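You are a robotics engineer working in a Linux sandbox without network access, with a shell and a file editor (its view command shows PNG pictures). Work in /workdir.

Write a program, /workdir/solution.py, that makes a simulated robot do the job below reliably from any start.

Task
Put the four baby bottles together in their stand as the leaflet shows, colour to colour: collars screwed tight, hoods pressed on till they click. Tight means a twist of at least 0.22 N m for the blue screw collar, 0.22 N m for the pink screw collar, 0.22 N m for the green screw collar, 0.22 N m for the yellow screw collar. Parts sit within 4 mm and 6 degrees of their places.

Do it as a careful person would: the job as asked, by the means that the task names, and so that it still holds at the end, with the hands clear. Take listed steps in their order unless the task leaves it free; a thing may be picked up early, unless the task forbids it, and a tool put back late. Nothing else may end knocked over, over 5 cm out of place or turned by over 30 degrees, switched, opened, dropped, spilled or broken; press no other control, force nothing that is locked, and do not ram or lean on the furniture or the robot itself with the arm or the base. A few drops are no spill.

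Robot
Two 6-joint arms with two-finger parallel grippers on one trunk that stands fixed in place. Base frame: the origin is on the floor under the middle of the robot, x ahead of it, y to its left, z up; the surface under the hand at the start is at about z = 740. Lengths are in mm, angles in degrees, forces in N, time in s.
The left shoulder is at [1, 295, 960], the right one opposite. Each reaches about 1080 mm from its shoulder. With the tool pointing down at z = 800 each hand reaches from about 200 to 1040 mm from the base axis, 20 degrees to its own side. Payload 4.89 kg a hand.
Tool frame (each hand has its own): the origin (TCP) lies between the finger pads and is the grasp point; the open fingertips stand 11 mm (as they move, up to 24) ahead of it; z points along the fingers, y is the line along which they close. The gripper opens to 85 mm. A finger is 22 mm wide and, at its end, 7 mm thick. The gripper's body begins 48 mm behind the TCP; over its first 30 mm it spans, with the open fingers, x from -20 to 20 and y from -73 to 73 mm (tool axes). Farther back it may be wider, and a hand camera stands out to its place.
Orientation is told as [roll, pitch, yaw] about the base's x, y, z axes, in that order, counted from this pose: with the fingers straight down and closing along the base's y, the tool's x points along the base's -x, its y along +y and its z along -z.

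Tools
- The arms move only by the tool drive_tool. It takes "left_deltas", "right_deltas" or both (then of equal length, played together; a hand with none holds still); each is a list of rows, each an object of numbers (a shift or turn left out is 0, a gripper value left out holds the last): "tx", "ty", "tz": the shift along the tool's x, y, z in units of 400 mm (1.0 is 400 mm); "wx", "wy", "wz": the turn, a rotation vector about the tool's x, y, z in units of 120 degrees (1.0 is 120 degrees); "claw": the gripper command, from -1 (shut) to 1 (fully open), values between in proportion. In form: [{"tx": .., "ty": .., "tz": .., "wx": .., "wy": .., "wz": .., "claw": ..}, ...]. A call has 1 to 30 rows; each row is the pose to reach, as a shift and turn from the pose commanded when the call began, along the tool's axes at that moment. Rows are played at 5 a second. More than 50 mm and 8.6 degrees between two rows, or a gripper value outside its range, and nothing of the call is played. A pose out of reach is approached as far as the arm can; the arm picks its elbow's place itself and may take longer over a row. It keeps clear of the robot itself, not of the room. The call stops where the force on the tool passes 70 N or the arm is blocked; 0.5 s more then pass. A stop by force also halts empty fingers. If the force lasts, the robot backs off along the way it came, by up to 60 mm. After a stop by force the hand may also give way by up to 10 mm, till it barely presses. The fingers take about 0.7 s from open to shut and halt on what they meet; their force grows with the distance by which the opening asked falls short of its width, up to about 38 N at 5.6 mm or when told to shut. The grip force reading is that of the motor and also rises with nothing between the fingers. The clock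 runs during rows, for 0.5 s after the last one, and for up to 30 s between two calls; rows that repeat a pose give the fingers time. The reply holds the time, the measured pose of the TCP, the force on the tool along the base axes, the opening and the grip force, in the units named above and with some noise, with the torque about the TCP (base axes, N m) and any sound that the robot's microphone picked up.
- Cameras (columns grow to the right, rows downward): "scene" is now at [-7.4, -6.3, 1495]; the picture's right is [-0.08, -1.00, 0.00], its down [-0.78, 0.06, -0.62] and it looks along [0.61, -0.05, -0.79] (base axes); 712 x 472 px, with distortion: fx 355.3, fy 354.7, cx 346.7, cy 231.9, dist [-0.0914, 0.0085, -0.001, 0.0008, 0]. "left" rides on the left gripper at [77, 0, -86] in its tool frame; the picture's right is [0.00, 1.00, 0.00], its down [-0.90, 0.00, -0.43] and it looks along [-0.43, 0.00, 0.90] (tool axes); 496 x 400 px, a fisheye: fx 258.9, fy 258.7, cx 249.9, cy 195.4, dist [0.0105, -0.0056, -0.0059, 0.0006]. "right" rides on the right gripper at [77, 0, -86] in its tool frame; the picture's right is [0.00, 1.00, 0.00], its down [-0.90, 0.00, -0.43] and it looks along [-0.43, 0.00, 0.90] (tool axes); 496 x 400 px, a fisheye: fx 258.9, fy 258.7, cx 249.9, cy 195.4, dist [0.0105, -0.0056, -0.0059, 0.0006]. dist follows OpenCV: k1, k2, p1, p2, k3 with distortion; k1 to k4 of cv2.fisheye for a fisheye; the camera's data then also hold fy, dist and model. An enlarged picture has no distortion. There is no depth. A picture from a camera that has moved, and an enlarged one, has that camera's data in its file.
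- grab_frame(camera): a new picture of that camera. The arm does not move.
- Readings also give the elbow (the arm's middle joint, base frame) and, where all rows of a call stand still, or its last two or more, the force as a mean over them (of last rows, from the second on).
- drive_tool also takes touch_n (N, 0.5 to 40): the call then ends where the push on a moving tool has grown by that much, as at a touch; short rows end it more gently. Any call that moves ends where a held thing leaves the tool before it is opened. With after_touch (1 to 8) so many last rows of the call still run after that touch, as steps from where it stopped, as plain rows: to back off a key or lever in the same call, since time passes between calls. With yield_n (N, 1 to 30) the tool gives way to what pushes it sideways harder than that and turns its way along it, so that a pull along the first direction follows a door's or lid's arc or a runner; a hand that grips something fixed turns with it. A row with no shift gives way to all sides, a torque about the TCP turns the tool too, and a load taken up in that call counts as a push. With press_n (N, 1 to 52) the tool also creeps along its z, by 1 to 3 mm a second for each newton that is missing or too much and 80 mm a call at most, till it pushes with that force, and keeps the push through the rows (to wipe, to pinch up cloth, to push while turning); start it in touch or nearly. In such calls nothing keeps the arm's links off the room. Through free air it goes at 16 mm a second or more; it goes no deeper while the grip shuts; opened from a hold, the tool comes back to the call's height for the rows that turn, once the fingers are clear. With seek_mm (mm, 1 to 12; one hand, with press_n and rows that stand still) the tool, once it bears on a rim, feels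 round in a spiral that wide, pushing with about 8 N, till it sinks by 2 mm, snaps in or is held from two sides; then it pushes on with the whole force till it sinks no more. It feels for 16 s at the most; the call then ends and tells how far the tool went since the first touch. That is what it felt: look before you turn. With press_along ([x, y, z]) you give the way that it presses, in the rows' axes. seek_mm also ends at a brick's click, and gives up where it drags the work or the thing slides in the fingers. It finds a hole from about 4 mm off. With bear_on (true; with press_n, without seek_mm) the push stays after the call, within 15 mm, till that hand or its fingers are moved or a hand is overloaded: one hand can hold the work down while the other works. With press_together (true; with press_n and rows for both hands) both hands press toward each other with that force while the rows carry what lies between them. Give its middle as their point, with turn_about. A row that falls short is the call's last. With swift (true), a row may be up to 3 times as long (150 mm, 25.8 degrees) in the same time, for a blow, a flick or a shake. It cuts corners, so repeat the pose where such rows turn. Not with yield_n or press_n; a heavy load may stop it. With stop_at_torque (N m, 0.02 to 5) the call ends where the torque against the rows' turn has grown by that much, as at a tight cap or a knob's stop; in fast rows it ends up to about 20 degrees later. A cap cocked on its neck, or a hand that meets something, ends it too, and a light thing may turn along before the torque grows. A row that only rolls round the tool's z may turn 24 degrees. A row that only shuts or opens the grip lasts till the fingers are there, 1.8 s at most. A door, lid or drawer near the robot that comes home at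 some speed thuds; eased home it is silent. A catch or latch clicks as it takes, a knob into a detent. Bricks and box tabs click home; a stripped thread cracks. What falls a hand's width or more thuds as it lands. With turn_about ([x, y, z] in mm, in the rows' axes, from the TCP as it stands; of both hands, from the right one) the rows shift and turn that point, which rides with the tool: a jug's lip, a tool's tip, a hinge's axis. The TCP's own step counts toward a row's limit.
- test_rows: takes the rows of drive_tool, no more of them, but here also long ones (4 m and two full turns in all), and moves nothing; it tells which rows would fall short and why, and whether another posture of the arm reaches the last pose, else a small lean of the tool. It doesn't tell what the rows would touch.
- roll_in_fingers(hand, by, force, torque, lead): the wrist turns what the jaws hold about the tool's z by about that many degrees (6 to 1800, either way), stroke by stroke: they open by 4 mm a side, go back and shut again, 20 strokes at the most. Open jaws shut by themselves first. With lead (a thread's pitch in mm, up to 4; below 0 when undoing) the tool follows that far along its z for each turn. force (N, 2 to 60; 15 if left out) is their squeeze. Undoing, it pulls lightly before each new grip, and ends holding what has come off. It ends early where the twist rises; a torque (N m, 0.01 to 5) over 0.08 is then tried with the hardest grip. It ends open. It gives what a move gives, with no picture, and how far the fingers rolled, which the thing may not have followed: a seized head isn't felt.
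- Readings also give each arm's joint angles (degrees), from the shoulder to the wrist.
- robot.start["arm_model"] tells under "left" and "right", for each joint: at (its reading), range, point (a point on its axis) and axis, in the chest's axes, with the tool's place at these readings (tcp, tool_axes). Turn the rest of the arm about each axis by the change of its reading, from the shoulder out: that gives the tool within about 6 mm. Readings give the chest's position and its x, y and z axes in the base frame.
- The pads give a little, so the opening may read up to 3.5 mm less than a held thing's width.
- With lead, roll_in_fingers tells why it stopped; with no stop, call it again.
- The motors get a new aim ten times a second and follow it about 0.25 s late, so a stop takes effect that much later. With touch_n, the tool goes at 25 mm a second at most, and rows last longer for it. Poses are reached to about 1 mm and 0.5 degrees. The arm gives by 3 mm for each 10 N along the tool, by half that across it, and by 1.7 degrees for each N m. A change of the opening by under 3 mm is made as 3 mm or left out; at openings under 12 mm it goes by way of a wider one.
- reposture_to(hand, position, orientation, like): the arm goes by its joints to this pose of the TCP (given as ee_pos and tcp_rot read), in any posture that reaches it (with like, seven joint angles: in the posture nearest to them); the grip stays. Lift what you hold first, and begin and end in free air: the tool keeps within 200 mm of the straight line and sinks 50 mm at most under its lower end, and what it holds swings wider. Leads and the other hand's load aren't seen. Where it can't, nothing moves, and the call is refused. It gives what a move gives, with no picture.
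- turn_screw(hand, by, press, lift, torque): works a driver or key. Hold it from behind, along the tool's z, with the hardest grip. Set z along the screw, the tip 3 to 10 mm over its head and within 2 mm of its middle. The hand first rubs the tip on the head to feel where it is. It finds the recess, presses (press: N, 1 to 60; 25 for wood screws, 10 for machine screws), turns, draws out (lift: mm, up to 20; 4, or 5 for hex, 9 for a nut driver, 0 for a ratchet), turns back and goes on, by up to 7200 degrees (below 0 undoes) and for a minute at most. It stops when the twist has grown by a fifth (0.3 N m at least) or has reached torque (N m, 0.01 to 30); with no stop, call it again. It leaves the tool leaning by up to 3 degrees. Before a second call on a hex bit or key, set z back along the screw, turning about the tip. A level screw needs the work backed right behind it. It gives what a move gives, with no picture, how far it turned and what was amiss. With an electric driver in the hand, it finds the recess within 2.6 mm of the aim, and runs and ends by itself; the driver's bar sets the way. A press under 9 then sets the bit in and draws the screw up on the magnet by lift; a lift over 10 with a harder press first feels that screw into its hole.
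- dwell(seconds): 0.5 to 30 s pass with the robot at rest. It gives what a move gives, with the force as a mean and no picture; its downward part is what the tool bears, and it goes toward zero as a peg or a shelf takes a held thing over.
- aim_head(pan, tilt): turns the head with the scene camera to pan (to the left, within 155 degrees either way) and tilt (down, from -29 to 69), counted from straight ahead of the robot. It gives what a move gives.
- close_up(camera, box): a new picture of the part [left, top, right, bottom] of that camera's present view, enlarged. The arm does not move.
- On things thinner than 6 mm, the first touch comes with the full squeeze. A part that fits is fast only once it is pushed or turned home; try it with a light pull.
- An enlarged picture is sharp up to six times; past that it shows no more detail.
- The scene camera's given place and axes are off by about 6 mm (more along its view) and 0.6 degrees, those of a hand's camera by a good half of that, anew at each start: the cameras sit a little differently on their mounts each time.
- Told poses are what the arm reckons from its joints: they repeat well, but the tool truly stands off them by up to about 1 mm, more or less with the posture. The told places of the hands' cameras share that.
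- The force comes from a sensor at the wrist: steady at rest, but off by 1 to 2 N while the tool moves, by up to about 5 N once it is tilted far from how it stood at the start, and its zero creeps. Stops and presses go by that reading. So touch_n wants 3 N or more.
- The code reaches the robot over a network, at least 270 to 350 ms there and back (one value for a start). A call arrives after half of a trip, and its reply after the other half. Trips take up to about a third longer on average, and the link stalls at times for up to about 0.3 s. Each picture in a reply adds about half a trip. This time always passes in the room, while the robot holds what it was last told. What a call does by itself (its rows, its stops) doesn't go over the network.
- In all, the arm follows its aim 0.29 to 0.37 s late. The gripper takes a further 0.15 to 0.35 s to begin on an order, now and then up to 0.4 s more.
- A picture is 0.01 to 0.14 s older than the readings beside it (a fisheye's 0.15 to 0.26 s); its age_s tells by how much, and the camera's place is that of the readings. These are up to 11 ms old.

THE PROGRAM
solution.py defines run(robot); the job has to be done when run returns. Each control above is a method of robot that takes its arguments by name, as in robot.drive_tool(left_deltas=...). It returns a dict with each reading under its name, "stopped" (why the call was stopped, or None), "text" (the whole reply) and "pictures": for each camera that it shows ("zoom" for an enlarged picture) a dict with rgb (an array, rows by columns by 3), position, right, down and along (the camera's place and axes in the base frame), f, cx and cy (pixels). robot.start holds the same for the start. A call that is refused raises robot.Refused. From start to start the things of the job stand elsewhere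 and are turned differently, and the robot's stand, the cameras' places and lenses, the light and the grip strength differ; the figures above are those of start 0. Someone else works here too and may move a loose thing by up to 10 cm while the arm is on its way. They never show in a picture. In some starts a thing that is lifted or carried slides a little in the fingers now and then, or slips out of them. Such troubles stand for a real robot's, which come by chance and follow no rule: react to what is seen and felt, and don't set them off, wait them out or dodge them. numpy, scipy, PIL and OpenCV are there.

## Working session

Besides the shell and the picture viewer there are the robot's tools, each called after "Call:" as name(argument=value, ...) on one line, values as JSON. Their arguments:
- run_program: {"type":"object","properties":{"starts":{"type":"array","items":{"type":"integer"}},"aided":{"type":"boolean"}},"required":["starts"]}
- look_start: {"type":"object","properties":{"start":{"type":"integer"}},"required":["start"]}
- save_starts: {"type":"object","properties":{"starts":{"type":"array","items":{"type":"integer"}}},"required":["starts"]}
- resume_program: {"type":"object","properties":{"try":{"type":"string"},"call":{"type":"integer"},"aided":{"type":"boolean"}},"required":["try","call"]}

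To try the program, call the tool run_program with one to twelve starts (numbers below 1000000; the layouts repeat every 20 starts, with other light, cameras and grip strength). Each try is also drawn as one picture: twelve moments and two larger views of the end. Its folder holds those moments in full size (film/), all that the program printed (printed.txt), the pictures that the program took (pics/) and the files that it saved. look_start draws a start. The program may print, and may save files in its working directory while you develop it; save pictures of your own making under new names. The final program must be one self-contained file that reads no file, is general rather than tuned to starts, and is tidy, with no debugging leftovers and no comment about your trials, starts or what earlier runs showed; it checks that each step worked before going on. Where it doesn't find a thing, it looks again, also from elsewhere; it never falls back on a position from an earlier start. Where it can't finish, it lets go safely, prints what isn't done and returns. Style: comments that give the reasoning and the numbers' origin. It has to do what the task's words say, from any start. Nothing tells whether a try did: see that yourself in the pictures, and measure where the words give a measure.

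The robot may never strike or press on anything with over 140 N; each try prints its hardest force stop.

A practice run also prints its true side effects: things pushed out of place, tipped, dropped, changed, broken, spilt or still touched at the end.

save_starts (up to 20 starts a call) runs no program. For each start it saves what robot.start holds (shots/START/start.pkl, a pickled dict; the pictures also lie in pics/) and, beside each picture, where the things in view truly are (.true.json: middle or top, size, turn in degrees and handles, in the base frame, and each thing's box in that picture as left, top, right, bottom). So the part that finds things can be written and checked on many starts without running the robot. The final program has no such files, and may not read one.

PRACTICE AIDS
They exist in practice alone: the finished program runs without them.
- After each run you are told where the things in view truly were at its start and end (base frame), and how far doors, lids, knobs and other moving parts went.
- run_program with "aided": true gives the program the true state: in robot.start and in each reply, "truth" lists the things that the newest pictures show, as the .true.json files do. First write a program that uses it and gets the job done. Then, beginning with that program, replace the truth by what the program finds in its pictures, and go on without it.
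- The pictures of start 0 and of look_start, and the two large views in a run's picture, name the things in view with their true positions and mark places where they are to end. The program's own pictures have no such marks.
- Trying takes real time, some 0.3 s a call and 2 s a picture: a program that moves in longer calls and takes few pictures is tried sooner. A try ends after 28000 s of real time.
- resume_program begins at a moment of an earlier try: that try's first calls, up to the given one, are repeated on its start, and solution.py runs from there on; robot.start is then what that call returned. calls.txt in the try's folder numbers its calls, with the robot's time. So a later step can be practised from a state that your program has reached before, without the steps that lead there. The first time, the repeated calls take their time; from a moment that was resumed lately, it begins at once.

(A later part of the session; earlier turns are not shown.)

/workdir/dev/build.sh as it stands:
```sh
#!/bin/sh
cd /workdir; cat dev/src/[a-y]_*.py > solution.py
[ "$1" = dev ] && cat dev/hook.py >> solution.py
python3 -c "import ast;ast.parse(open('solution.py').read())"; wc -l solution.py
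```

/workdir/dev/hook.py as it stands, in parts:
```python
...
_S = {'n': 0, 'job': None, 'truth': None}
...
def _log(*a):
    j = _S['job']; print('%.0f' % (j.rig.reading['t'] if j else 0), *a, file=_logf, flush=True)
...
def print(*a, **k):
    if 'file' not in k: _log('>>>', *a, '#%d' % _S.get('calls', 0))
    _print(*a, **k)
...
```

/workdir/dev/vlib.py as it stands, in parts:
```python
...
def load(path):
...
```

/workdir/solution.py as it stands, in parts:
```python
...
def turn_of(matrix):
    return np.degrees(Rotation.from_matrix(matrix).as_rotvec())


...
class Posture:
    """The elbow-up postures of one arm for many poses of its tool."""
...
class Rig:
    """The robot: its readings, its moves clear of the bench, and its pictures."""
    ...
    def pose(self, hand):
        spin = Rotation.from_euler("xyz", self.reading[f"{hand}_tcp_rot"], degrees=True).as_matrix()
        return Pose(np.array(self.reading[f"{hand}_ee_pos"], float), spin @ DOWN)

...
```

Call:
run_program(starts=[200,201,202,203,204,205,206,207,208,209])

```text
start 200: the program ran to its end; ended at 1459 s after 602 calls; force stops 0; side effects: none; picture: runs/020_start200/film.png
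truly, at the start (base frame, mm): bottle stand middle [623.0, 52.0, 763.0], turned 89.0 degrees; blue baby bottle middle [680.0, 322.0, 797.0], turned -69.0 degrees; air vent middle [403.0, 365.0, 756.0], turned 61.0 degrees; teat middle [401.0, 191.0, 765.0], turned 60.0 degrees; pink baby bottle middle [816.0, -262.0, 764.0], turned -86.0 degrees; air vent middle [373.0, 253.0, 754.0], turned 78.0 degrees; teat middle [496.0, -168.0, 765.0], turned -56.0 degrees; green baby bottle middle [603.0, 291.0, 797.0], turned -138.0 degrees; air vent middle [410.0, -212.0, 756.0], turned -15.0 degrees; teat middle [517.0, -90.0, 765.0], turned 121.0 degrees; yellow baby bottle middle [804.0, -368.0, 764.0], turned -86.0 degrees; air vent middle [396.0, -70.0, 756.0], turned -123.0 degrees; teat middle [470.0, -298.0, 765.0], turned -88.0 degrees; blue screw collar middle [526.0, 73.0, 757.0], turned 140.0 degrees; blue bottle hood middle [743.0, 412.0, 767.0], turned 88.0 degrees; pink screw collar middle [393.0, 2.0, 757.0], turned 157.0 degrees
truly, at the end (base frame, mm): bottle stand middle [622.0, 51.0, 763.0], turned 88.0 degrees; blue baby bottle middle [619.0, -66.0, 807.0], turned -139.0 degrees; air vent middle [626.0, 169.0, 857.0], turned 29.0 degrees; teat middle [626.0, 169.0, 879.0], turned 57.0 degrees; pink baby bottle middle [621.0, 12.0, 807.0], turned -96.0 degrees; air vent middle [623.0, 90.0, 857.0], turned 117.0 degrees; teat middle [621.0, 11.0, 879.0], turned -46.0 degrees; green baby bottle middle [624.0, 90.0, 807.0], turned 163.0 degrees; air vent middle [619.0, -67.0, 857.0], turned -16.0 degrees; teat middle [623.0, 90.0, 879.0], turned 151.0 degrees; yellow baby bottle middle [626.0, 169.0, 807.0], turned -70.0 degrees; air vent middle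 [621.0, 11.0, 857.0], turned -125.0 degrees; teat middle [620.0, -67.0, 879.0], turned -68.0 degrees; blue screw collar middle [619.0, -66.0, 857.0], turned 107.0 degrees; blue bottle hood middle [619.0, -66.0, 882.0], turned 13.0 degrees; pink screw collar middle [621.0, 12.0, 857.0], turned 121.0 degrees
61 s: the bottles
360 s: the vents
495 s: the teats
631 s: the collars
The blue collar is tight at 0.41 N m.
The pink collar is tight at 0.75 N m.
The green collar is tight at 0.45 N m.
The yellow collar is tight at 0.36 N m.
1252 s: the hoods
All four bottles are assembled.

start 201: the program ran to its end; ended at 1350 s after 558 calls; force stops 0; side effects: none; picture: runs/020_start201/film.png
truly, at the start (base frame, mm): bottle stand middle [540.0, 10.0, 763.0], turned -90.0 degrees; blue baby bottle middle [687.0, 364.0, 797.0], turned 70.0 degrees; air vent middle [337.0, 332.0, 756.0], turned -16.0 degrees; teat middle [404.0, 326.0, 765.0], turned 30.0 degrees; pink baby bottle middle [654.0, -157.0, 797.0], turned -157.0 degrees; air vent middle [338.0, -73.0, 756.0], turned -38.0 degrees; teat middle [407.0, -1.0, 765.0], turned -170.0 degrees; green baby bottle middle [662.0, 57.0, 797.0], turned -112.0 degrees; air vent middle [455.0, 8.0, 756.0], turned -90.0 degrees; teat middle [341.0, 110.0, 765.0], turned -109.0 degrees; yellow baby bottle middle [635.0, -270.0, 797.0], turned 31.0 degrees; air vent middle [427.0, -154.0, 756.0], turned -22.0 degrees; teat middle [319.0, -6.0, 762.0], turned 43.0 degrees; blue screw collar middle [390.0, -404.0, 757.0], turned 44.0 degrees; blue bottle hood middle [556.0, 429.0, 769.0], turned 95.0 degrees; pink screw collar middle [417.0, 417.0, 757.0], turned -100.0 degrees
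truly, at the end (base frame, mm): bottle stand middle [540.0, 10.0, 763.0], turned -90.0 degrees; blue baby bottle middle [540.0, 127.0, 807.0], turned 55.0 degrees; air vent middle [540.0, 48.0, 857.0], turned -57.0 degrees; teat middle [541.0, 127.0, 879.0], turned 13.0 degrees; pink baby bottle middle [540.0, 49.0, 807.0], turned -111.0 degrees; air vent middle [539.0, -107.0, 857.0], turned -55.0 degrees; teat middle [540.0, -28.0, 879.0], turned -173.0 degrees; green baby bottle middle [539.0, -29.0, 807.0], turned -159.0 degrees; air vent middle [540.0, 127.0, 857.0], turned -91.0 degrees; teat middle [540.0, 48.0, 879.0], turned -110.0 degrees; yellow baby bottle middle [539.0, -107.0, 807.0], turned 45.0 degrees; air vent middle [540.0, -28.0, 857.0], turned -8.0 degrees; teat middle [539.0, -107.0, 879.0], turned 50.0 degrees; blue screw collar middle [540.0, 127.0, 857.0], turned 144.0 degrees; blue bottle hood middle [540.0, 127.0, 882.0], turned -3.0 degrees; pink screw collar middle [540.0, 49.0, 857.0], turned -161.0 degrees
64 s: the bottles
233 s: the vents
370 s: the teats
518 s: the collars
The blue collar is tight at 0.39 N m.
The pink collar is tight at 0.42 N m.
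The green collar is tight at 0.44 N m.
The yellow collar is tight at 0.36 N m.
1139 s: the hoods
All four bottles are assembled.

start 202: the program ran to its end; ended at 1407 s after 618 calls; force stops 0; side effects: none; picture: runs/020_start202/film.png
truly, at the start (base frame, mm): bottle stand middle [540.0, 10.0, 763.0], turned -90.0 degrees; blue baby bottle middle [644.0, 280.0, 797.0], turned -61.0 degrees; air vent middle [363.0, 325.0, 756.0], turned -166.0 degrees; teat middle [356.0, 73.0, 765.0], turned -35.0 degrees; pink baby bottle middle [654.0, -270.0, 797.0], turned 21.0 degrees; air vent middle [322.0, 131.0, 753.0], turned 11.0 degrees; teat middle [381.0, 166.0, 765.0], turned -4.0 degrees; green baby bottle middle [561.0, 225.0, 797.0], turned -153.0 degrees; air vent middle [500.0, -405.0, 754.0], turned 37.0 degrees; teat middle [321.0, -109.0, 763.0], turned -105.0 degrees; yellow baby bottle middle [664.0, -372.0, 797.0], turned 94.0 degrees; air vent middle [432.0, -410.0, 753.0], turned 177.0 degrees; teat middle [449.0, 56.0, 765.0], turned 30.0 degrees; blue screw collar middle [433.0, -176.0, 757.0], turned -54.0 degrees; blue bottle hood middle [705.0, 412.0, 767.0], turned -17.0 degrees; pink screw collar middle [531.0, 381.0, 757.0], turned -167.0 degrees
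truly, at the end (base frame, mm): bottle stand middle [540.0, 10.0, 763.0], turned -90.0 degrees; blue baby bottle middle [539.0, 127.0, 807.0], turned -77.0 degrees; air vent middle [540.0, 49.0, 857.0], turned 162.0 degrees; teat middle [540.0, 49.0, 879.0], turned -38.0 degrees; pink baby bottle middle [540.0, 49.0, 807.0], turned 81.0 degrees; air vent middle [539.0, 127.0, 857.0], turned -7.0 degrees; teat middle [539.0, 127.0, 879.0], turned -6.0 degrees; green baby bottle middle [540.0, -29.0, 807.0], turned 131.0 degrees; air vent middle [539.0, -30.0, 857.0], turned -23.0 degrees; teat middle [539.0, -108.0, 879.0], turned -92.0 degrees; yellow baby bottle middle [540.0, -108.0, 807.0], turned 123.0 degrees; air vent middle [539.0, -108.0, 857.0], turned 99.0 degrees; teat middle [539.0, -30.0, 879.0], turned 26.0 degrees; blue screw collar middle [539.0, 127.0, 857.0], turned -43.0 degrees; blue bottle hood middle [539.0, 127.0, 882.0], turned -52.0 degrees; pink screw collar middle [540.0, 49.0, 857.0], turned 129.0 degrees
62 s: the bottles
226 s: the vents
378 s: the vent is not where it was
453 s: the teats
587 s: the collars
The blue collar is tight at 0.41 N m.
The pink collar is tight at 0.40 N m.
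The green collar is tight at 0.33 N m.
The yellow collar is tight at 0.33 N m.
1208 s: the hoods
All four bottles are assembled.

start 203: the program ran to its end; ended at 1448 s after 602 calls; force stops 0; side effects: none; picture: runs/020_start203/film.png
truly, at the start (base frame, mm): bottle stand middle [540.0, 10.0, 763.0], turned -90.0 degrees; blue baby bottle middle [767.0, 359.0, 764.0], turned 86.0 degrees; air vent middle [367.0, 25.0, 756.0], turned 81.0 degrees; teat middle [365.0, -47.0, 765.0], turned -1.0 degrees; pink baby bottle middle [658.0, -170.0, 797.0], turned -179.0 degrees; air vent middle [340.0, 289.0, 756.0], turned -13.0 degrees; teat middle [331.0, -232.0, 765.0], turned 14.0 degrees; green baby bottle middle [636.0, 488.0, 764.0], turned -177.0 degrees; air vent middle [531.0, -229.0, 756.0], turned -178.0 degrees; teat middle [321.0, -177.0, 763.0], turned 1.0 degrees; yellow baby bottle middle [605.0, -300.0, 797.0], turned -70.0 degrees; air vent middle [502.0, -389.0, 756.0], turned 121.0 degrees; teat middle [455.0, -82.0, 765.0], turned -70.0 degrees; blue screw collar middle [527.0, -319.0, 757.0], turned 135.0 degrees; blue bottle hood middle [657.0, 60.0, 770.0], turned -3.0 degrees; pink screw collar middle [409.0, 152.0, 757.0], turned 112.0 degrees
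truly, at the end (base frame, mm): bottle stand middle [539.0, 10.0, 763.0], turned -90.0 degrees; blue baby bottle middle [539.0, 128.0, 807.0], turned 132.0 degrees; air vent middle [539.0, 128.0, 857.0], turned 97.0 degrees; teat middle [540.0, -107.0, 879.0], turned -19.0 degrees; pink baby bottle middle [539.0, 50.0, 807.0], turned -135.0 degrees; air vent middle [539.0, 50.0, 857.0], turned -45.0 degrees; teat middle [539.0, -29.0, 879.0], turned -4.0 degrees; green baby bottle middle [539.0, -28.0, 807.0], turned 139.0 degrees; air vent middle [539.0, -29.0, 857.0], turned -158.0 degrees; teat middle [539.0, 128.0, 879.0], turned -11.0 degrees; yellow baby bottle middle [539.0, -107.0, 807.0], turned -26.0 degrees; air vent middle [540.0, -107.0, 857.0], turned 148.0 degrees; teat middle [539.0, 50.0, 879.0], turned -73.0 degrees; blue screw collar middle [539.0, 128.0, 857.0], turned 161.0 degrees; blue bottle hood middle [539.0, 128.0, 882.0], turned 27.0 degrees; pink screw collar middle [539.0, 50.0, 857.0], turned 48.0 degrees
62 s: the bottles
290 s: the vents
386 s: the fingers did not get the vent
462 s: the teats
605 s: the collars
The blue collar is tight at 0.33 N m.
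The pink collar is tight at 0.38 N m.
The green collar is tight at 0.46 N m.
The yellow collar is tight at 0.37 N m.
1244 s: the hoods
All four bottles are assembled.

start 204: the program ran to its end; ended at 1546 s after 660 calls; force stops 0; side effects: none; picture: runs/020_start204/film.png
truly, at the start (base frame, mm): bottle stand middle [540.0, 10.0, 763.0], turned -90.0 degrees; blue baby bottle middle [765.0, 269.0, 764.0], turned 93.0 degrees; air vent middle [321.0, 273.0, 753.0], turned 3.0 degrees; teat middle [464.0, 289.0, 765.0], turned -37.0 degrees; pink baby bottle middle [762.0, -376.0, 790.0], turned -89.0 degrees; air vent middle [342.0, -21.0, 756.0], turned 148.0 degrees; teat middle [491.0, 224.0, 765.0], turned 87.0 degrees; green baby bottle middle [773.0, 358.0, 764.0], turned 96.0 degrees; air vent middle [339.0, -326.0, 756.0], turned 155.0 degrees; teat middle [434.0, 46.0, 765.0], turned 138.0 degrees; yellow baby bottle middle [753.0, -261.0, 764.0], turned 87.0 degrees; air vent middle [351.0, -88.0, 756.0], turned -6.0 degrees; teat middle [359.0, 70.0, 765.0], turned 33.0 degrees; blue screw collar middle [364.0, -170.0, 757.0], turned 134.0 degrees; blue bottle hood middle [550.0, 250.0, 770.0], turned -90.0 degrees; pink screw collar middle [328.0, 401.0, 756.0], turned 150.0 degrees
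truly, at the end (base frame, mm): bottle stand middle [540.0, 11.0, 763.0], turned -90.0 degrees; blue baby bottle middle [540.0, 128.0, 807.0], turned 108.0 degrees; air vent middle [540.0, 51.0, 857.0], turned -131.0 degrees; teat middle [540.0, 128.0, 879.0], turned -52.0 degrees; pink baby bottle middle [540.0, 50.0, 807.0], turned -46.0 degrees; air vent middle [540.0, 128.0, 857.0], turned 177.0 degrees; teat middle [540.0, -28.0, 879.0], turned 52.0 degrees; green baby bottle middle [540.0, -28.0, 807.0], turned 19.0 degrees; air vent middle [540.0, -28.0, 857.0], turned -160.0 degrees; teat middle [540.0, -105.0, 879.0], turned 108.0 degrees; yellow baby bottle middle [540.0, -106.0, 807.0], turned 177.0 degrees; air vent middle [539.0, -105.0, 857.0], turned -20.0 degrees; teat middle [540.0, 51.0, 879.0], turned 31.0 degrees; blue screw collar middle [540.0, 128.0, 857.0], turned 145.0 degrees; blue bottle hood middle [540.0, 128.0, 882.0], turned -106.0 degrees; pink screw collar middle [540.0, 50.0, 857.0], turned 46.0 degrees
61 s: the bottles
298 s: the vents
472 s: the teats
604 s: the collars
741 s: row 1 steps farther than a row can; nothing moved
771 s: row 1 steps farther than a row can; nothing moved
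798 s: row 1 steps farther than a row can; nothing moved
828 s: row 1 steps farther than a row can; nothing moved
The blue collar is tight at 0.46 N m.
The pink collar is tight at 0.33 N m.
The green collar is tight at 0.47 N m.
The yellow collar is tight at 0.36 N m.
1342 s: the hoods
All four bottles are assembled.

start 205: the program ran to its end; ended at 1321 s after 561 calls; force stops 0; side effects: none; picture: runs/020_start205/film.png
truly, at the start (base frame, mm): bottle stand middle [632.0, 24.0, 763.0], turned 85.0 degrees; blue baby bottle middle [689.0, 325.0, 797.0], turned -71.0 degrees; air vent middle [495.0, 428.0, 753.0], turned 114.0 degrees; teat middle [433.0, 434.0, 762.0], turned -116.0 degrees; pink baby bottle middle [650.0, -282.0, 797.0], turned -13.0 degrees; air vent middle [409.0, 100.0, 756.0], turned 147.0 degrees; teat middle [504.0, 53.0, 765.0], turned 156.0 degrees; green baby bottle middle [635.0, 250.0, 797.0], turned -90.0 degrees; air vent middle [476.0, -391.0, 756.0], turned -164.0 degrees; teat middle [476.0, 268.0, 765.0], turned 76.0 degrees; yellow baby bottle middle [598.0, -392.0, 797.0], turned -170.0 degrees; air vent middle [395.0, -399.0, 756.0], turned 11.0 degrees; teat middle [471.0, 179.0, 765.0], turned 48.0 degrees; blue screw collar middle [414.0, -187.0, 757.0], turned -171.0 degrees; blue bottle hood middle [560.0, 279.0, 770.0], turned -131.0 degrees; pink screw collar middle [358.0, 199.0, 757.0], turned 89.0 degrees
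truly, at the end (base frame, mm): bottle stand middle [632.0, 26.0, 763.0], turned 85.0 degrees; blue baby bottle middle [621.0, -90.0, 807.0], turned -132.0 degrees; air vent middle [635.0, 65.0, 857.0], turned 9.0 degrees; teat middle [643.0, 142.0, 879.0], turned 136.0 degrees; pink baby bottle middle [628.0, -12.0, 807.0], turned 32.0 degrees; air vent middle [642.0, 142.0, 857.0], turned 161.0 degrees; teat middle [621.0, -91.0, 879.0], turned 140.0 degrees; green baby bottle middle [636.0, 65.0, 807.0], turned -105.0 degrees; air vent middle [628.0, -12.0, 857.0], turned -121.0 degrees; teat middle [635.0, 65.0, 879.0], turned 58.0 degrees; yellow baby bottle middle [643.0, 142.0, 807.0], turned -110.0 degrees; air vent middle [621.0, -91.0, 857.0], turned 41.0 degrees; teat middle [628.0, -12.0, 879.0], turned 31.0 degrees; blue screw collar middle [621.0, -90.0, 857.0], turned -172.0 degrees; blue bottle hood middle [621.0, -90.0, 882.0], turned -176.0 degrees; pink screw collar middle [628.0, -12.0, 857.0], turned 14.0 degrees
61 s: the bottles
225 s: the vents
372 s: the teats
511 s: the collars
The blue collar is tight at 0.33 N m.
The pink collar is tight at 0.38 N m.
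The green collar is tight at 0.35 N m.
The yellow collar is tight at 0.32 N m.
1116 s: the hoods
All four bottles are assembled.

start 206: the program ran to its end; ended at 1431 s after 594 calls; force stops 0; side effects: none; picture: runs/020_start206/film.png
truly, at the start (base frame, mm): bottle stand middle [590.0, -90.0, 763.0], turned -90.0 degrees; blue baby bottle middle [593.0, 146.0, 797.0], turned 91.0 degrees; air vent middle [382.0, 317.0, 754.0], turned -56.0 degrees; teat middle [371.0, -187.0, 763.0], turned 139.0 degrees; pink baby bottle middle [733.0, -349.0, 797.0], turned 109.0 degrees; air vent middle [448.0, 261.0, 756.0], turned 3.0 degrees; teat middle [425.0, 113.0, 765.0], turned 163.0 degrees; green baby bottle middle [714.0, 121.0, 797.0], turned 137.0 degrees; air vent middle [506.0, -37.0, 756.0], turned -83.0 degrees; teat middle [478.0, -171.0, 765.0], turned -127.0 degrees; yellow baby bottle middle [826.0, -457.0, 764.0], turned 95.0 degrees; air vent middle [445.0, -294.0, 756.0], turned -149.0 degrees; teat middle [367.0, -46.0, 762.0], turned -144.0 degrees; blue screw collar middle [526.0, -331.0, 757.0], turned 44.0 degrees; blue bottle hood middle [793.0, 256.0, 763.0], turned 55.0 degrees; pink screw collar middle [515.0, 150.0, 757.0], turned -90.0 degrees
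truly, at the end (base frame, mm): bottle stand middle [589.0, -89.0, 763.0], turned -90.0 degrees; blue baby bottle middle [589.0, 28.0, 807.0], turned 75.0 degrees; air vent middle [589.0, -49.0, 857.0], turned -42.0 degrees; teat middle [589.0, -128.0, 879.0], turned 160.0 degrees; pink baby bottle middle [589.0, -50.0, 807.0], turned 151.0 degrees; air vent middle [589.0, 28.0, 857.0], turned -27.0 degrees; teat middle [589.0, 28.0, 879.0], turned 161.0 degrees; green baby bottle middle [589.0, -128.0, 807.0], turned 92.0 degrees; air vent middle [589.0, -128.0, 857.0], turned -97.0 degrees; teat middle [589.0, -205.0, 879.0], turned -127.0 degrees; yellow baby bottle middle [589.0, -205.0, 807.0], turned 49.0 degrees; air vent middle [589.0, -205.0, 857.0], turned -136.0 degrees; teat middle [589.0, -49.0, 879.0], turned -117.0 degrees; blue screw collar middle [589.0, 28.0, 857.0], turned 40.0 degrees; blue bottle hood middle [589.0, 28.0, 882.0], turned 11.0 degrees; pink screw collar middle [589.0, -50.0, 857.0], turned -139.0 degrees
63 s: the bottles
289 s: the vents
465 s: the teats
604 s: the collars
The blue collar is tight at 0.42 N m.
The pink collar is tight at 0.47 N m.
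The green collar is tight at 0.46 N m.
The yellow collar is tight at 0.33 N m.
1215 s: the hoods
All four bottles are assembled.

start 207: the program ran to its end; ended at 1453 s after 601 calls; force stops 0; side effects: none; picture: runs/020_start207/film.png
truly, at the start (base frame, mm): bottle stand middle [654.0, -134.0, 763.0], turned 92.0 degrees; blue baby bottle middle [621.0, 119.0, 797.0], turned 104.0 degrees; air vent middle [529.0, 89.0, 756.0], turned 18.0 degrees; teat middle [481.0, -81.0, 765.0], turned 165.0 degrees; pink baby bottle middle [645.0, -570.0, 764.0], turned -177.0 degrees; air vent middle [383.0, -94.0, 756.0], turned 53.0 degrees; teat middle [369.0, -34.0, 762.0], turned 90.0 degrees; green baby bottle middle [705.0, 129.0, 797.0], turned 77.0 degrees; air vent middle [519.0, -179.0, 756.0], turned 56.0 degrees; teat middle [425.0, -287.0, 765.0], turned -16.0 degrees; yellow baby bottle middle [688.0, -495.0, 797.0], turned -174.0 degrees; air vent middle [433.0, -506.0, 754.0], turned 15.0 degrees; teat middle [395.0, -438.0, 765.0], turned -149.0 degrees; blue screw collar middle [528.0, -248.0, 757.0], turned 69.0 degrees; blue bottle hood middle [652.0, 305.0, 770.0], turned -93.0 degrees; pink screw collar middle [442.0, 151.0, 757.0], turned -123.0 degrees
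truly, at the end (base frame, mm): bottle stand middle [654.0, -135.0, 763.0], turned 92.0 degrees; blue baby bottle middle [658.0, -252.0, 807.0], turned 29.0 degrees; air vent middle [650.0, -19.0, 857.0], turned 17.0 degrees; teat middle [653.0, -97.0, 879.0], turned 148.0 degrees; pink baby bottle middle [655.0, -173.0, 807.0], turned -19.0 degrees; air vent middle [658.0, -251.0, 857.0], turned 22.0 degrees; teat middle [650.0, -19.0, 879.0], turned 121.0 degrees; green baby bottle middle [652.0, -96.0, 807.0], turned 46.0 degrees; air vent middle [655.0, -173.0, 857.0], turned 26.0 degrees; teat middle [657.0, -251.0, 879.0], turned -20.0 degrees; yellow baby bottle middle [650.0, -18.0, 807.0], turned -128.0 degrees; air vent middle [653.0, -97.0, 857.0], turned 106.0 degrees; teat middle [655.0, -173.0, 879.0], turned -106.0 degrees; blue screw collar middle [658.0, -252.0, 857.0], turned 80.0 degrees; blue bottle hood middle [658.0, -252.0, 882.0], turned -153.0 degrees; pink screw collar middle [655.0, -173.0, 857.0], turned -157.0 degrees
64 s: the bottles
287 s: the vents
476 s: the teats
610 s: the collars
The blue collar is tight at 0.34 N m.
The pink collar is tight at 0.34 N m.
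The green collar is tight at 0.33 N m.
The yellow collar is tight at 0.38 N m.
1235 s: the hoods
All four bottles are assembled.

start 208: the program ran to its end; ended at 1391 s after 610 calls; force stops 0; side effects: none; picture: runs/020_start208/film.png
truly, at the start (base frame, mm): bottle stand middle [592.0, -67.0, 763.0], turned -90.0 degrees; blue baby bottle middle [703.0, 129.0, 797.0], turned -100.0 degrees; air vent middle [477.0, 293.0, 756.0], turned -7.0 degrees; teat middle [403.0, -204.0, 765.0], turned -87.0 degrees; pink baby bottle middle [685.0, -176.0, 797.0], turned 137.0 degrees; air vent middle [371.0, 316.0, 753.0], turned 10.0 degrees; teat middle [410.0, -144.0, 765.0], turned 102.0 degrees; green baby bottle middle [708.0, 28.0, 797.0], turned -135.0 degrees; air vent middle [396.0, -280.0, 756.0], turned 126.0 degrees; teat middle [473.0, -114.0, 765.0], turned 31.0 degrees; yellow baby bottle middle [713.0, -436.0, 797.0], turned 75.0 degrees; air vent middle [582.0, -456.0, 754.0], turned 164.0 degrees; teat middle [397.0, 128.0, 765.0], turned -62.0 degrees; blue screw collar middle [502.0, -244.0, 757.0], turned 116.0 degrees; blue bottle hood middle [690.0, -93.0, 770.0], turned 2.0 degrees; pink screw collar middle [389.0, 3.0, 757.0], turned 38.0 degrees
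truly, at the end (base frame, mm): bottle stand middle [591.0, -66.0, 763.0], turned -90.0 degrees; blue baby bottle middle [592.0, 51.0, 807.0], turned -69.0 degrees; air vent middle [592.0, 51.0, 857.0], turned -38.0 degrees; teat middle [591.0, -184.0, 879.0], turned -105.0 degrees; pink baby bottle middle [592.0, -27.0, 807.0], turned 151.0 degrees; air vent middle [592.0, -27.0, 857.0], turned -24.0 degrees; teat middle [591.0, -104.0, 879.0], turned 100.0 degrees; green baby bottle middle [591.0, -105.0, 807.0], turned -135.0 degrees; air vent middle [591.0, -184.0, 857.0], turned 139.0 degrees; teat middle [592.0, -27.0, 879.0], turned 41.0 degrees; yellow baby bottle middle [591.0, -183.0, 807.0], turned 97.0 degrees; air vent middle [591.0, -104.0, 857.0], turned 85.0 degrees; teat middle [592.0, 52.0, 879.0], turned -63.0 degrees; blue screw collar middle [592.0, 51.0, 857.0], turned 134.0 degrees; blue bottle hood middle [592.0, 51.0, 882.0], turned -88.0 degrees; pink screw collar middle [592.0, -27.0, 857.0], turned -8.0 degrees
63 s: the bottles
171 s: the left arm stopped: stopped in row 6 (left hand): the held thing left the tool; the commanded pose is now the measured one
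258 s: the vents
457 s: the teats
589 s: the collars
The blue collar is tight at 0.37 N m.
The pink collar is tight at 0.35 N m.
The green collar is tight at 0.49 N m.
The yellow collar is tight at 0.50 N m.
1188 s: the hoods
All four bottles are assembled.

start 209: the program ran to its end; ended at 1508 s after 609 calls; force stops 0; side effects: none; picture: runs/020_start209/film.png
truly, at the start (base frame, mm): bottle stand middle [840.0, 10.0, 763.0], turned -90.0 degrees; blue baby bottle middle [929.0, 382.0, 797.0], turned 101.0 degrees; air vent middle [653.0, 127.0, 756.0], turned -49.0 degrees; teat middle [631.0, 341.0, 765.0], turned -79.0 degrees; pink baby bottle middle [871.0, -230.0, 797.0], turned 135.0 degrees; air vent middle [645.0, 279.0, 756.0], turned -11.0 degrees; teat middle [753.0, 197.0, 765.0], turned 64.0 degrees; green baby bottle middle [938.0, 181.0, 797.0], turned -87.0 degrees; air vent middle [675.0, -379.0, 756.0], turned 93.0 degrees; teat middle [691.0, 197.0, 765.0], turned 174.0 degrees; yellow baby bottle middle [1073.0, -290.0, 790.0], turned -115.0 degrees; air vent middle [704.0, -174.0, 756.0], turned -178.0 degrees; teat middle [741.0, -391.0, 765.0], turned 37.0 degrees; blue screw collar middle [674.0, -309.0, 757.0], turned 94.0 degrees; blue bottle hood middle [931.0, 49.0, 770.0], turned 53.0 degrees; pink screw collar middle [754.0, 327.0, 757.0], turned 141.0 degrees
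truly, at the end (base frame, mm): bottle stand middle [840.0, 10.0, 763.0], turned -90.0 degrees; blue baby bottle middle [840.0, 127.0, 807.0], turned 86.0 degrees; air vent middle [840.0, 49.0, 857.0], turned 26.0 degrees; teat middle [840.0, 50.0, 879.0], turned -9.0 degrees; pink baby bottle middle [840.0, 49.0, 807.0], turned 164.0 degrees; air vent middle [840.0, 127.0, 857.0], turned -11.0 degrees; teat middle [840.0, -28.0, 879.0], turned -45.0 degrees; green baby bottle middle [840.0, -28.0, 807.0], turned -163.0 degrees; air vent middle [840.0, -106.0, 857.0], turned 92.0 degrees; teat middle [840.0, 127.0, 879.0], turned -174.0 degrees; yellow baby bottle middle [840.0, -107.0, 807.0], turned -85.0 degrees; air vent middle [840.0, -28.0, 857.0], turned 91.0 degrees; teat middle [840.0, -106.0, 879.0], turned 22.0 degrees; blue screw collar middle [840.0, 127.0, 857.0], turned 91.0 degrees; blue bottle hood middle [840.0, 127.0, 882.0], turned 98.0 degrees; pink screw collar middle [840.0, 49.0, 857.0], turned -165.0 degrees
66 s: the bottles
243 s: the vents
412 s: the teats
602 s: the collars
The blue collar is tight at 0.36 N m.
The pink collar is tight at 0.40 N m.
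The green collar is tight at 0.33 N m.
The yellow collar is tight at 0.35 N m.
1274 s: the hoods
All four bottles are assembled.
```

```bash
cd /workdir; ls runs/020_start204 runs/020_start204/film; grep -n -i "refus\|farther" runs/020_start204/calls.txt | head; awk 'NR>=335 && NR<=385' runs/020_start204/calls.txt | cut -c1-220
```

```text
runs/020_start204:
calls.txt
film
film.png
pics
printed.txt
solution.py

runs/020_start204/film:
00_0s.png
01_39s.png
02_75s.png
03_142s.png
04_216s.png
05_304s.png
06_424s.png
07_590s.png
08_779s.png
09_1084s.png
10_1388s.png
11_1546s.png
335 692.0 s close_up
336 694.0 s drive_tool
337 697.4 s drive_tool
338 700.0 s drive_tool
339 701.3 s dwell
340 702.6 s drive_tool
341 706.2 s drive_tool
342 706.5 s close_up
343 708.2 s drive_tool
344 711.9 s drive_tool
345 714.1 s drive_tool
346 715.8 s drive_tool
347 717.4 s drive_tool
348 718.8 s drive_tool
349 719.1 s close_up
350 723.9 s drive_tool
351 726.4 s drive_tool
352 726.8 s close_up
353 727.4 s close_up
354 730.6 s drive_tool
355 736.9 s drive_tool
356 738.2 s drive_tool
357 738.5 s close_up
358 741.1 s drive_tool
359 743.7 s dwell
360 744.9 s drive_tool
361 749.9 s drive_tool
362 751.3 s drive_tool
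363 751.6 s close_up
364 753.0 s close_up
365 753.7 s close_up
366 756.6 s drive_tool
367 756.9 s close_up
368 757.5 s close_up
369 760.6 s drive_tool
370 766.0 s drive_tool
371 768.7 s drive_tool
372 769.0 s close_up
373 770.6 s drive_tool
374 773.3 s dwell
375 774.4 s drive_tool
376 779.4 s drive_tool
377 782.5 s drive_tool
378 782.8 s close_up
379 784.3 s close_up
380 785.1 s close_up
381 788.0 s drive_tool
382 788.3 s close_up
383 789.1 s close_up
384 792.2 s drive_tool
385 797.5 s drive_tool
```

View /workdir/runs/020_start204/film.png

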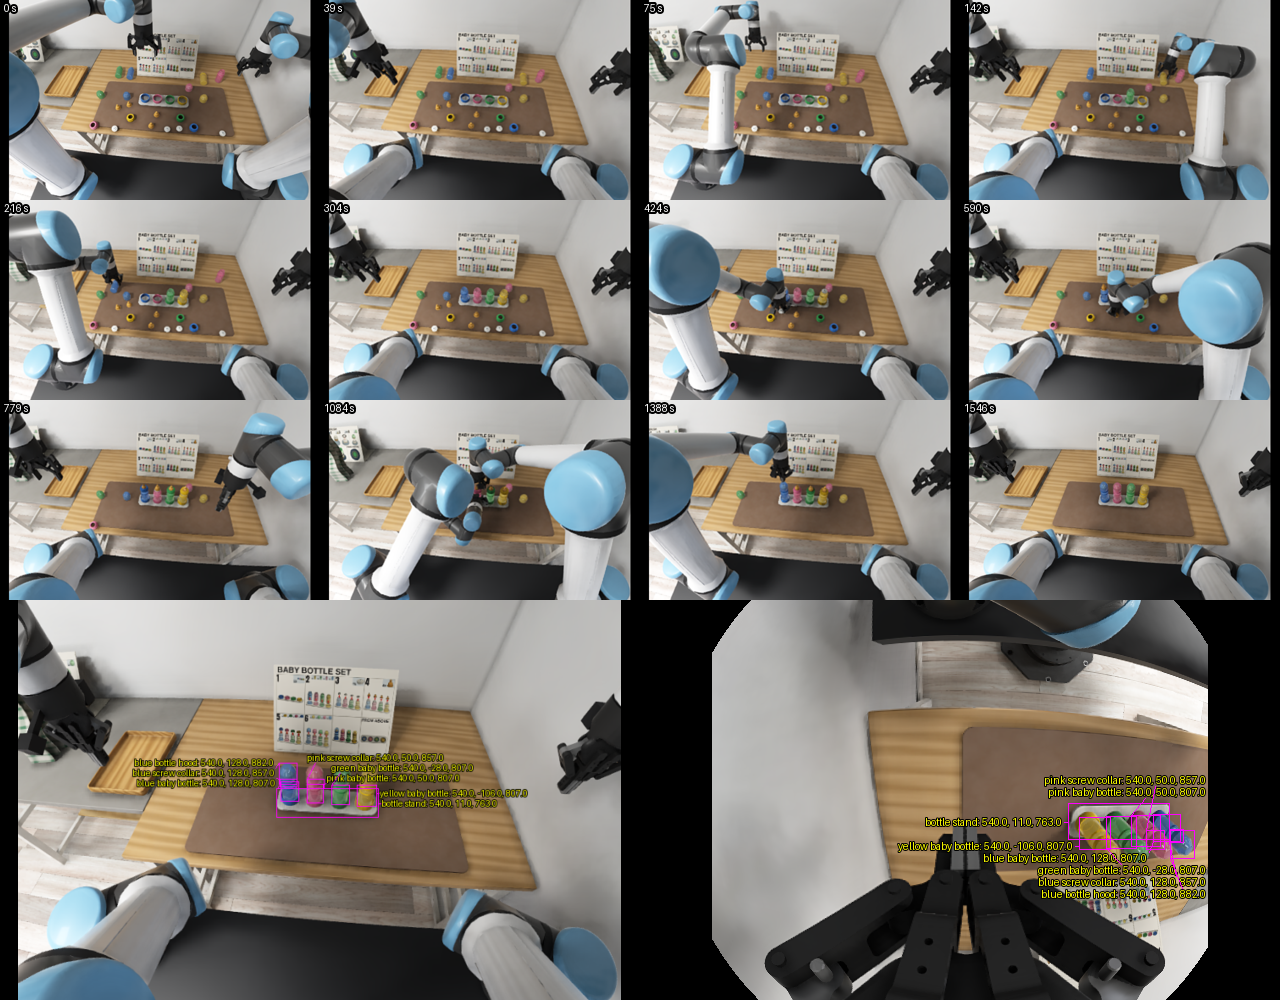

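```bash
cd /workdir; cp solution.py dev/final_020.py; cp -r dev/src dev/src_020; sed -i 's/^EVENTS = dict(stand.*/EVENTS = {}  # dict(stand=0.0, cocked=1.0, weak=0.0, overview=0.0)/' dev/hook.py; cat >> dev/hook.py <<'EOF'

# ---- moves that fall short
_drive = Rig.drive
def _drv(self, hand, poses, gap=None, **o):
    r = _drive(self, hand, poses, gap, **o); p = self.pose(hand)
    d, a = np.linalg.norm(p.pos - poses.pos[-1]), np.linalg.norm(turn_of(p.rot.T @ poses.rot[-1]))
    if not r and (d > 3 or a > 1.5):
        _log('  SHORT', hand, '%.1f mm %.1f deg' % (d, a), 'goal', poses.pos[-1], poses.rot[-1][:, 2].round(2), 'joints', self.reading[hand + '_joint angles'], 'spare %.1f roll %.0f' % (Posture(hand, poses).spare.min(), Posture(hand, poses).roll[-1]), '#%d' % _S['calls'], [l[:200] for l in self.reading['text'].split('\n') if not l.startswith(('left_', 'right_', 'chest', 'head', 't:'))])
    return r
Rig.drive = _drv
EOF
dev/build.sh dev; python3 - <<'EOF'
import pickle
d=pickle.load(open('/workdir/shots/0/start.pkl','rb')); print(list(d))
EOF
```

```text
2283 solution.py
['stopped', 'text', 't', 'left_ee_pos', 'left_tcp_rot', 'left_contact_force', 'left_wrist_torque', 'left_finger_gap', 'left_grip_force', 'left_joint angles', 'left_elbow', 'right_ee_pos', 'right_tcp_rot', 'right_contact_force', 'right_wrist_torque', 'right_finger_gap', 'right_grip_force', 'right_joint angles', 'right_elbow', 'chest position', 'chest axes', 'head pan, tilt', 'pictures', 'arm_model']
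```

View /workdir/runs/020_start208/film.png

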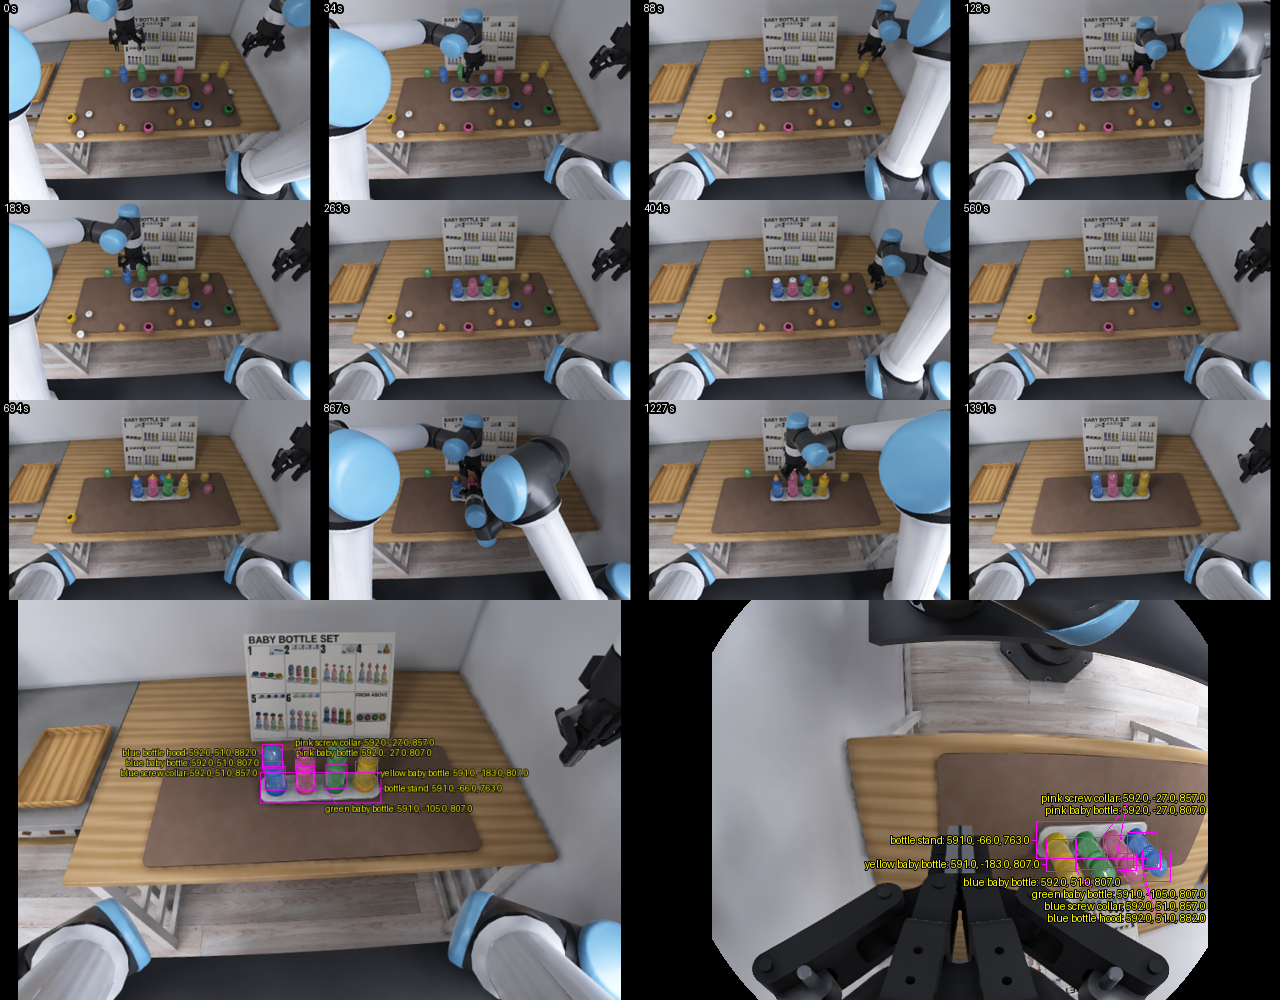

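Call:
run_program(starts=[204,203], aided=true)

```text
start 204: the program ran to its end; ended at 930 s after 428 calls; force stops 0; side effects: none; picture: runs/021_start204/film.png
truly, at the start (base frame, mm): bottle stand middle [540.0, 10.0, 763.0], turned -90.0 degrees; blue baby bottle middle [765.0, 269.0, 764.0], turned 93.0 degrees; air vent middle [321.0, 273.0, 753.0], turned 3.0 degrees; teat middle [464.0, 289.0, 765.0], turned -37.0 degrees; pink baby bottle middle [762.0, -376.0, 790.0], turned -89.0 degrees; air vent middle [342.0, -21.0, 756.0], turned 148.0 degrees; teat middle [491.0, 224.0, 765.0], turned 87.0 degrees; green baby bottle middle [773.0, 358.0, 764.0], turned 96.0 degrees; air vent middle [339.0, -326.0, 756.0], turned 155.0 degrees; teat middle [434.0, 46.0, 765.0], turned 138.0 degrees; yellow baby bottle middle [753.0, -261.0, 764.0], turned 87.0 degrees; air vent middle [351.0, -88.0, 756.0], turned -6.0 degrees; teat middle [359.0, 70.0, 765.0], turned 33.0 degrees; blue screw collar middle [364.0, -170.0, 757.0], turned 134.0 degrees; blue bottle hood middle [550.0, 250.0, 770.0], turned -90.0 degrees; pink screw collar middle [328.0, 401.0, 756.0], turned 150.0 degrees
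truly, at the end (base frame, mm): bottle stand middle [540.0, 10.0, 763.0], turned -90.0 degrees; blue baby bottle middle [539.0, 127.0, 807.0], turned 109.0 degrees; air vent middle [540.0, 50.0, 857.0], turned -122.0 degrees; teat middle [539.0, 127.0, 879.0], turned -51.0 degrees; pink baby bottle middle [540.0, 50.0, 807.0], turned -86.0 degrees; air vent middle [539.0, 127.0, 857.0], turned 176.0 degrees; teat middle [539.0, -29.0, 879.0], turned 58.0 degrees; green baby bottle middle [539.0, -29.0, 807.0], turned 19.0 degrees; air vent middle [539.0, -29.0, 857.0], turned -160.0 degrees; teat middle [539.0, -106.0, 879.0], turned 108.0 degrees; yellow baby bottle middle [539.0, -107.0, 807.0], turned 175.0 degrees; air vent middle [539.0, -106.0, 857.0], turned -32.0 degrees; teat middle [540.0, 50.0, 879.0], turned 33.0 degrees; blue screw collar middle [539.0, 127.0, 863.0], turned 163.0 degrees; blue bottle hood middle [550.0, 250.0, 770.0], turned -90.0 degrees; pink screw collar middle [328.0, 401.0, 756.0], turned 150.0 degrees
62 s: the bottles
308 s: the right arm stopped: stopped in row 7 (right hand): the held thing left the tool; the commanded pose is now the measured one
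377 s: the vents
560 s: the teats
694 s: the collars
831 s: row 1 steps farther than a row can; nothing moved
861 s: row 1 steps farther than a row can; nothing moved
888 s: row 1 steps farther than a row can; nothing moved
918 s: row 1 steps farther than a row can; nothing moved
Stopping: row 1 steps farther than a row can; nothing moved
Not done: pink collar not in place; blue hood not in place; pink hood not in place; green hood not in place; yellow hood not in place; blue collar not tight; pink collar not tight; green collar not tight; yellow collar not tight; blue hood not clicked; pink hood not clicked; green hood not clicked; yellow hood not clicked

start 203: the program ran to its end; ended at 1454 s after 584 calls; force stops 0; side effects: none; picture: runs/021_start203/film.png
truly, at the start (base frame, mm): bottle stand middle [540.0, 10.0, 763.0], turned -90.0 degrees; blue baby bottle middle [767.0, 359.0, 764.0], turned 86.0 degrees; air vent middle [367.0, 25.0, 756.0], turned 81.0 degrees; teat middle [365.0, -47.0, 765.0], turned -1.0 degrees; pink baby bottle middle [658.0, -170.0, 797.0], turned -179.0 degrees; air vent middle [340.0, 289.0, 756.0], turned -13.0 degrees; teat middle [331.0, -232.0, 765.0], turned 14.0 degrees; green baby bottle middle [636.0, 488.0, 764.0], turned -177.0 degrees; air vent middle [531.0, -229.0, 756.0], turned -178.0 degrees; teat middle [321.0, -177.0, 763.0], turned 1.0 degrees; yellow baby bottle middle [605.0, -300.0, 797.0], turned -70.0 degrees; air vent middle [502.0, -389.0, 756.0], turned 121.0 degrees; teat middle [455.0, -82.0, 765.0], turned -70.0 degrees; blue screw collar middle [527.0, -319.0, 757.0], turned 135.0 degrees; blue bottle hood middle [657.0, 60.0, 770.0], turned -3.0 degrees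; pink screw collar middle [409.0, 152.0, 757.0], turned 112.0 degrees
truly, at the end (base frame, mm): bottle stand middle [540.0, 10.0, 763.0], turned -90.0 degrees; blue baby bottle middle [539.0, 127.0, 807.0], turned 131.0 degrees; air vent middle [540.0, 127.0, 857.0], turned 96.0 degrees; teat middle [541.0, -108.0, 879.0], turned -19.0 degrees; pink baby bottle middle [540.0, 49.0, 807.0], turned -134.0 degrees; air vent middle [540.0, 49.0, 857.0], turned -43.0 degrees; teat middle [540.0, -28.0, 879.0], turned -1.0 degrees; green baby bottle middle [540.0, -29.0, 807.0], turned 140.0 degrees; air vent middle [540.0, -28.0, 857.0], turned -149.0 degrees; teat middle [540.0, 49.0, 879.0], turned -31.0 degrees; yellow baby bottle middle [541.0, -108.0, 807.0], turned -26.0 degrees; air vent middle [541.0, -108.0, 857.0], turned 150.0 degrees; teat middle [539.0, 127.0, 879.0], turned -57.0 degrees; blue screw collar middle [539.0, 127.0, 857.0], turned 158.0 degrees; blue bottle hood middle [539.0, 127.0, 882.0], turned 27.0 degrees; pink screw collar middle [540.0, 49.0, 857.0], turned 59.0 degrees
65 s: the bottles
311 s: the vents
458 s: the teats
608 s: the collars
The blue collar is tight at 0.34 N m.
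The pink collar is tight at 0.64 N m.
The green collar is tight at 0.39 N m.
The yellow collar is tight at 0.42 N m.
1247 s: the hoods
All four bottles are assembled.
```

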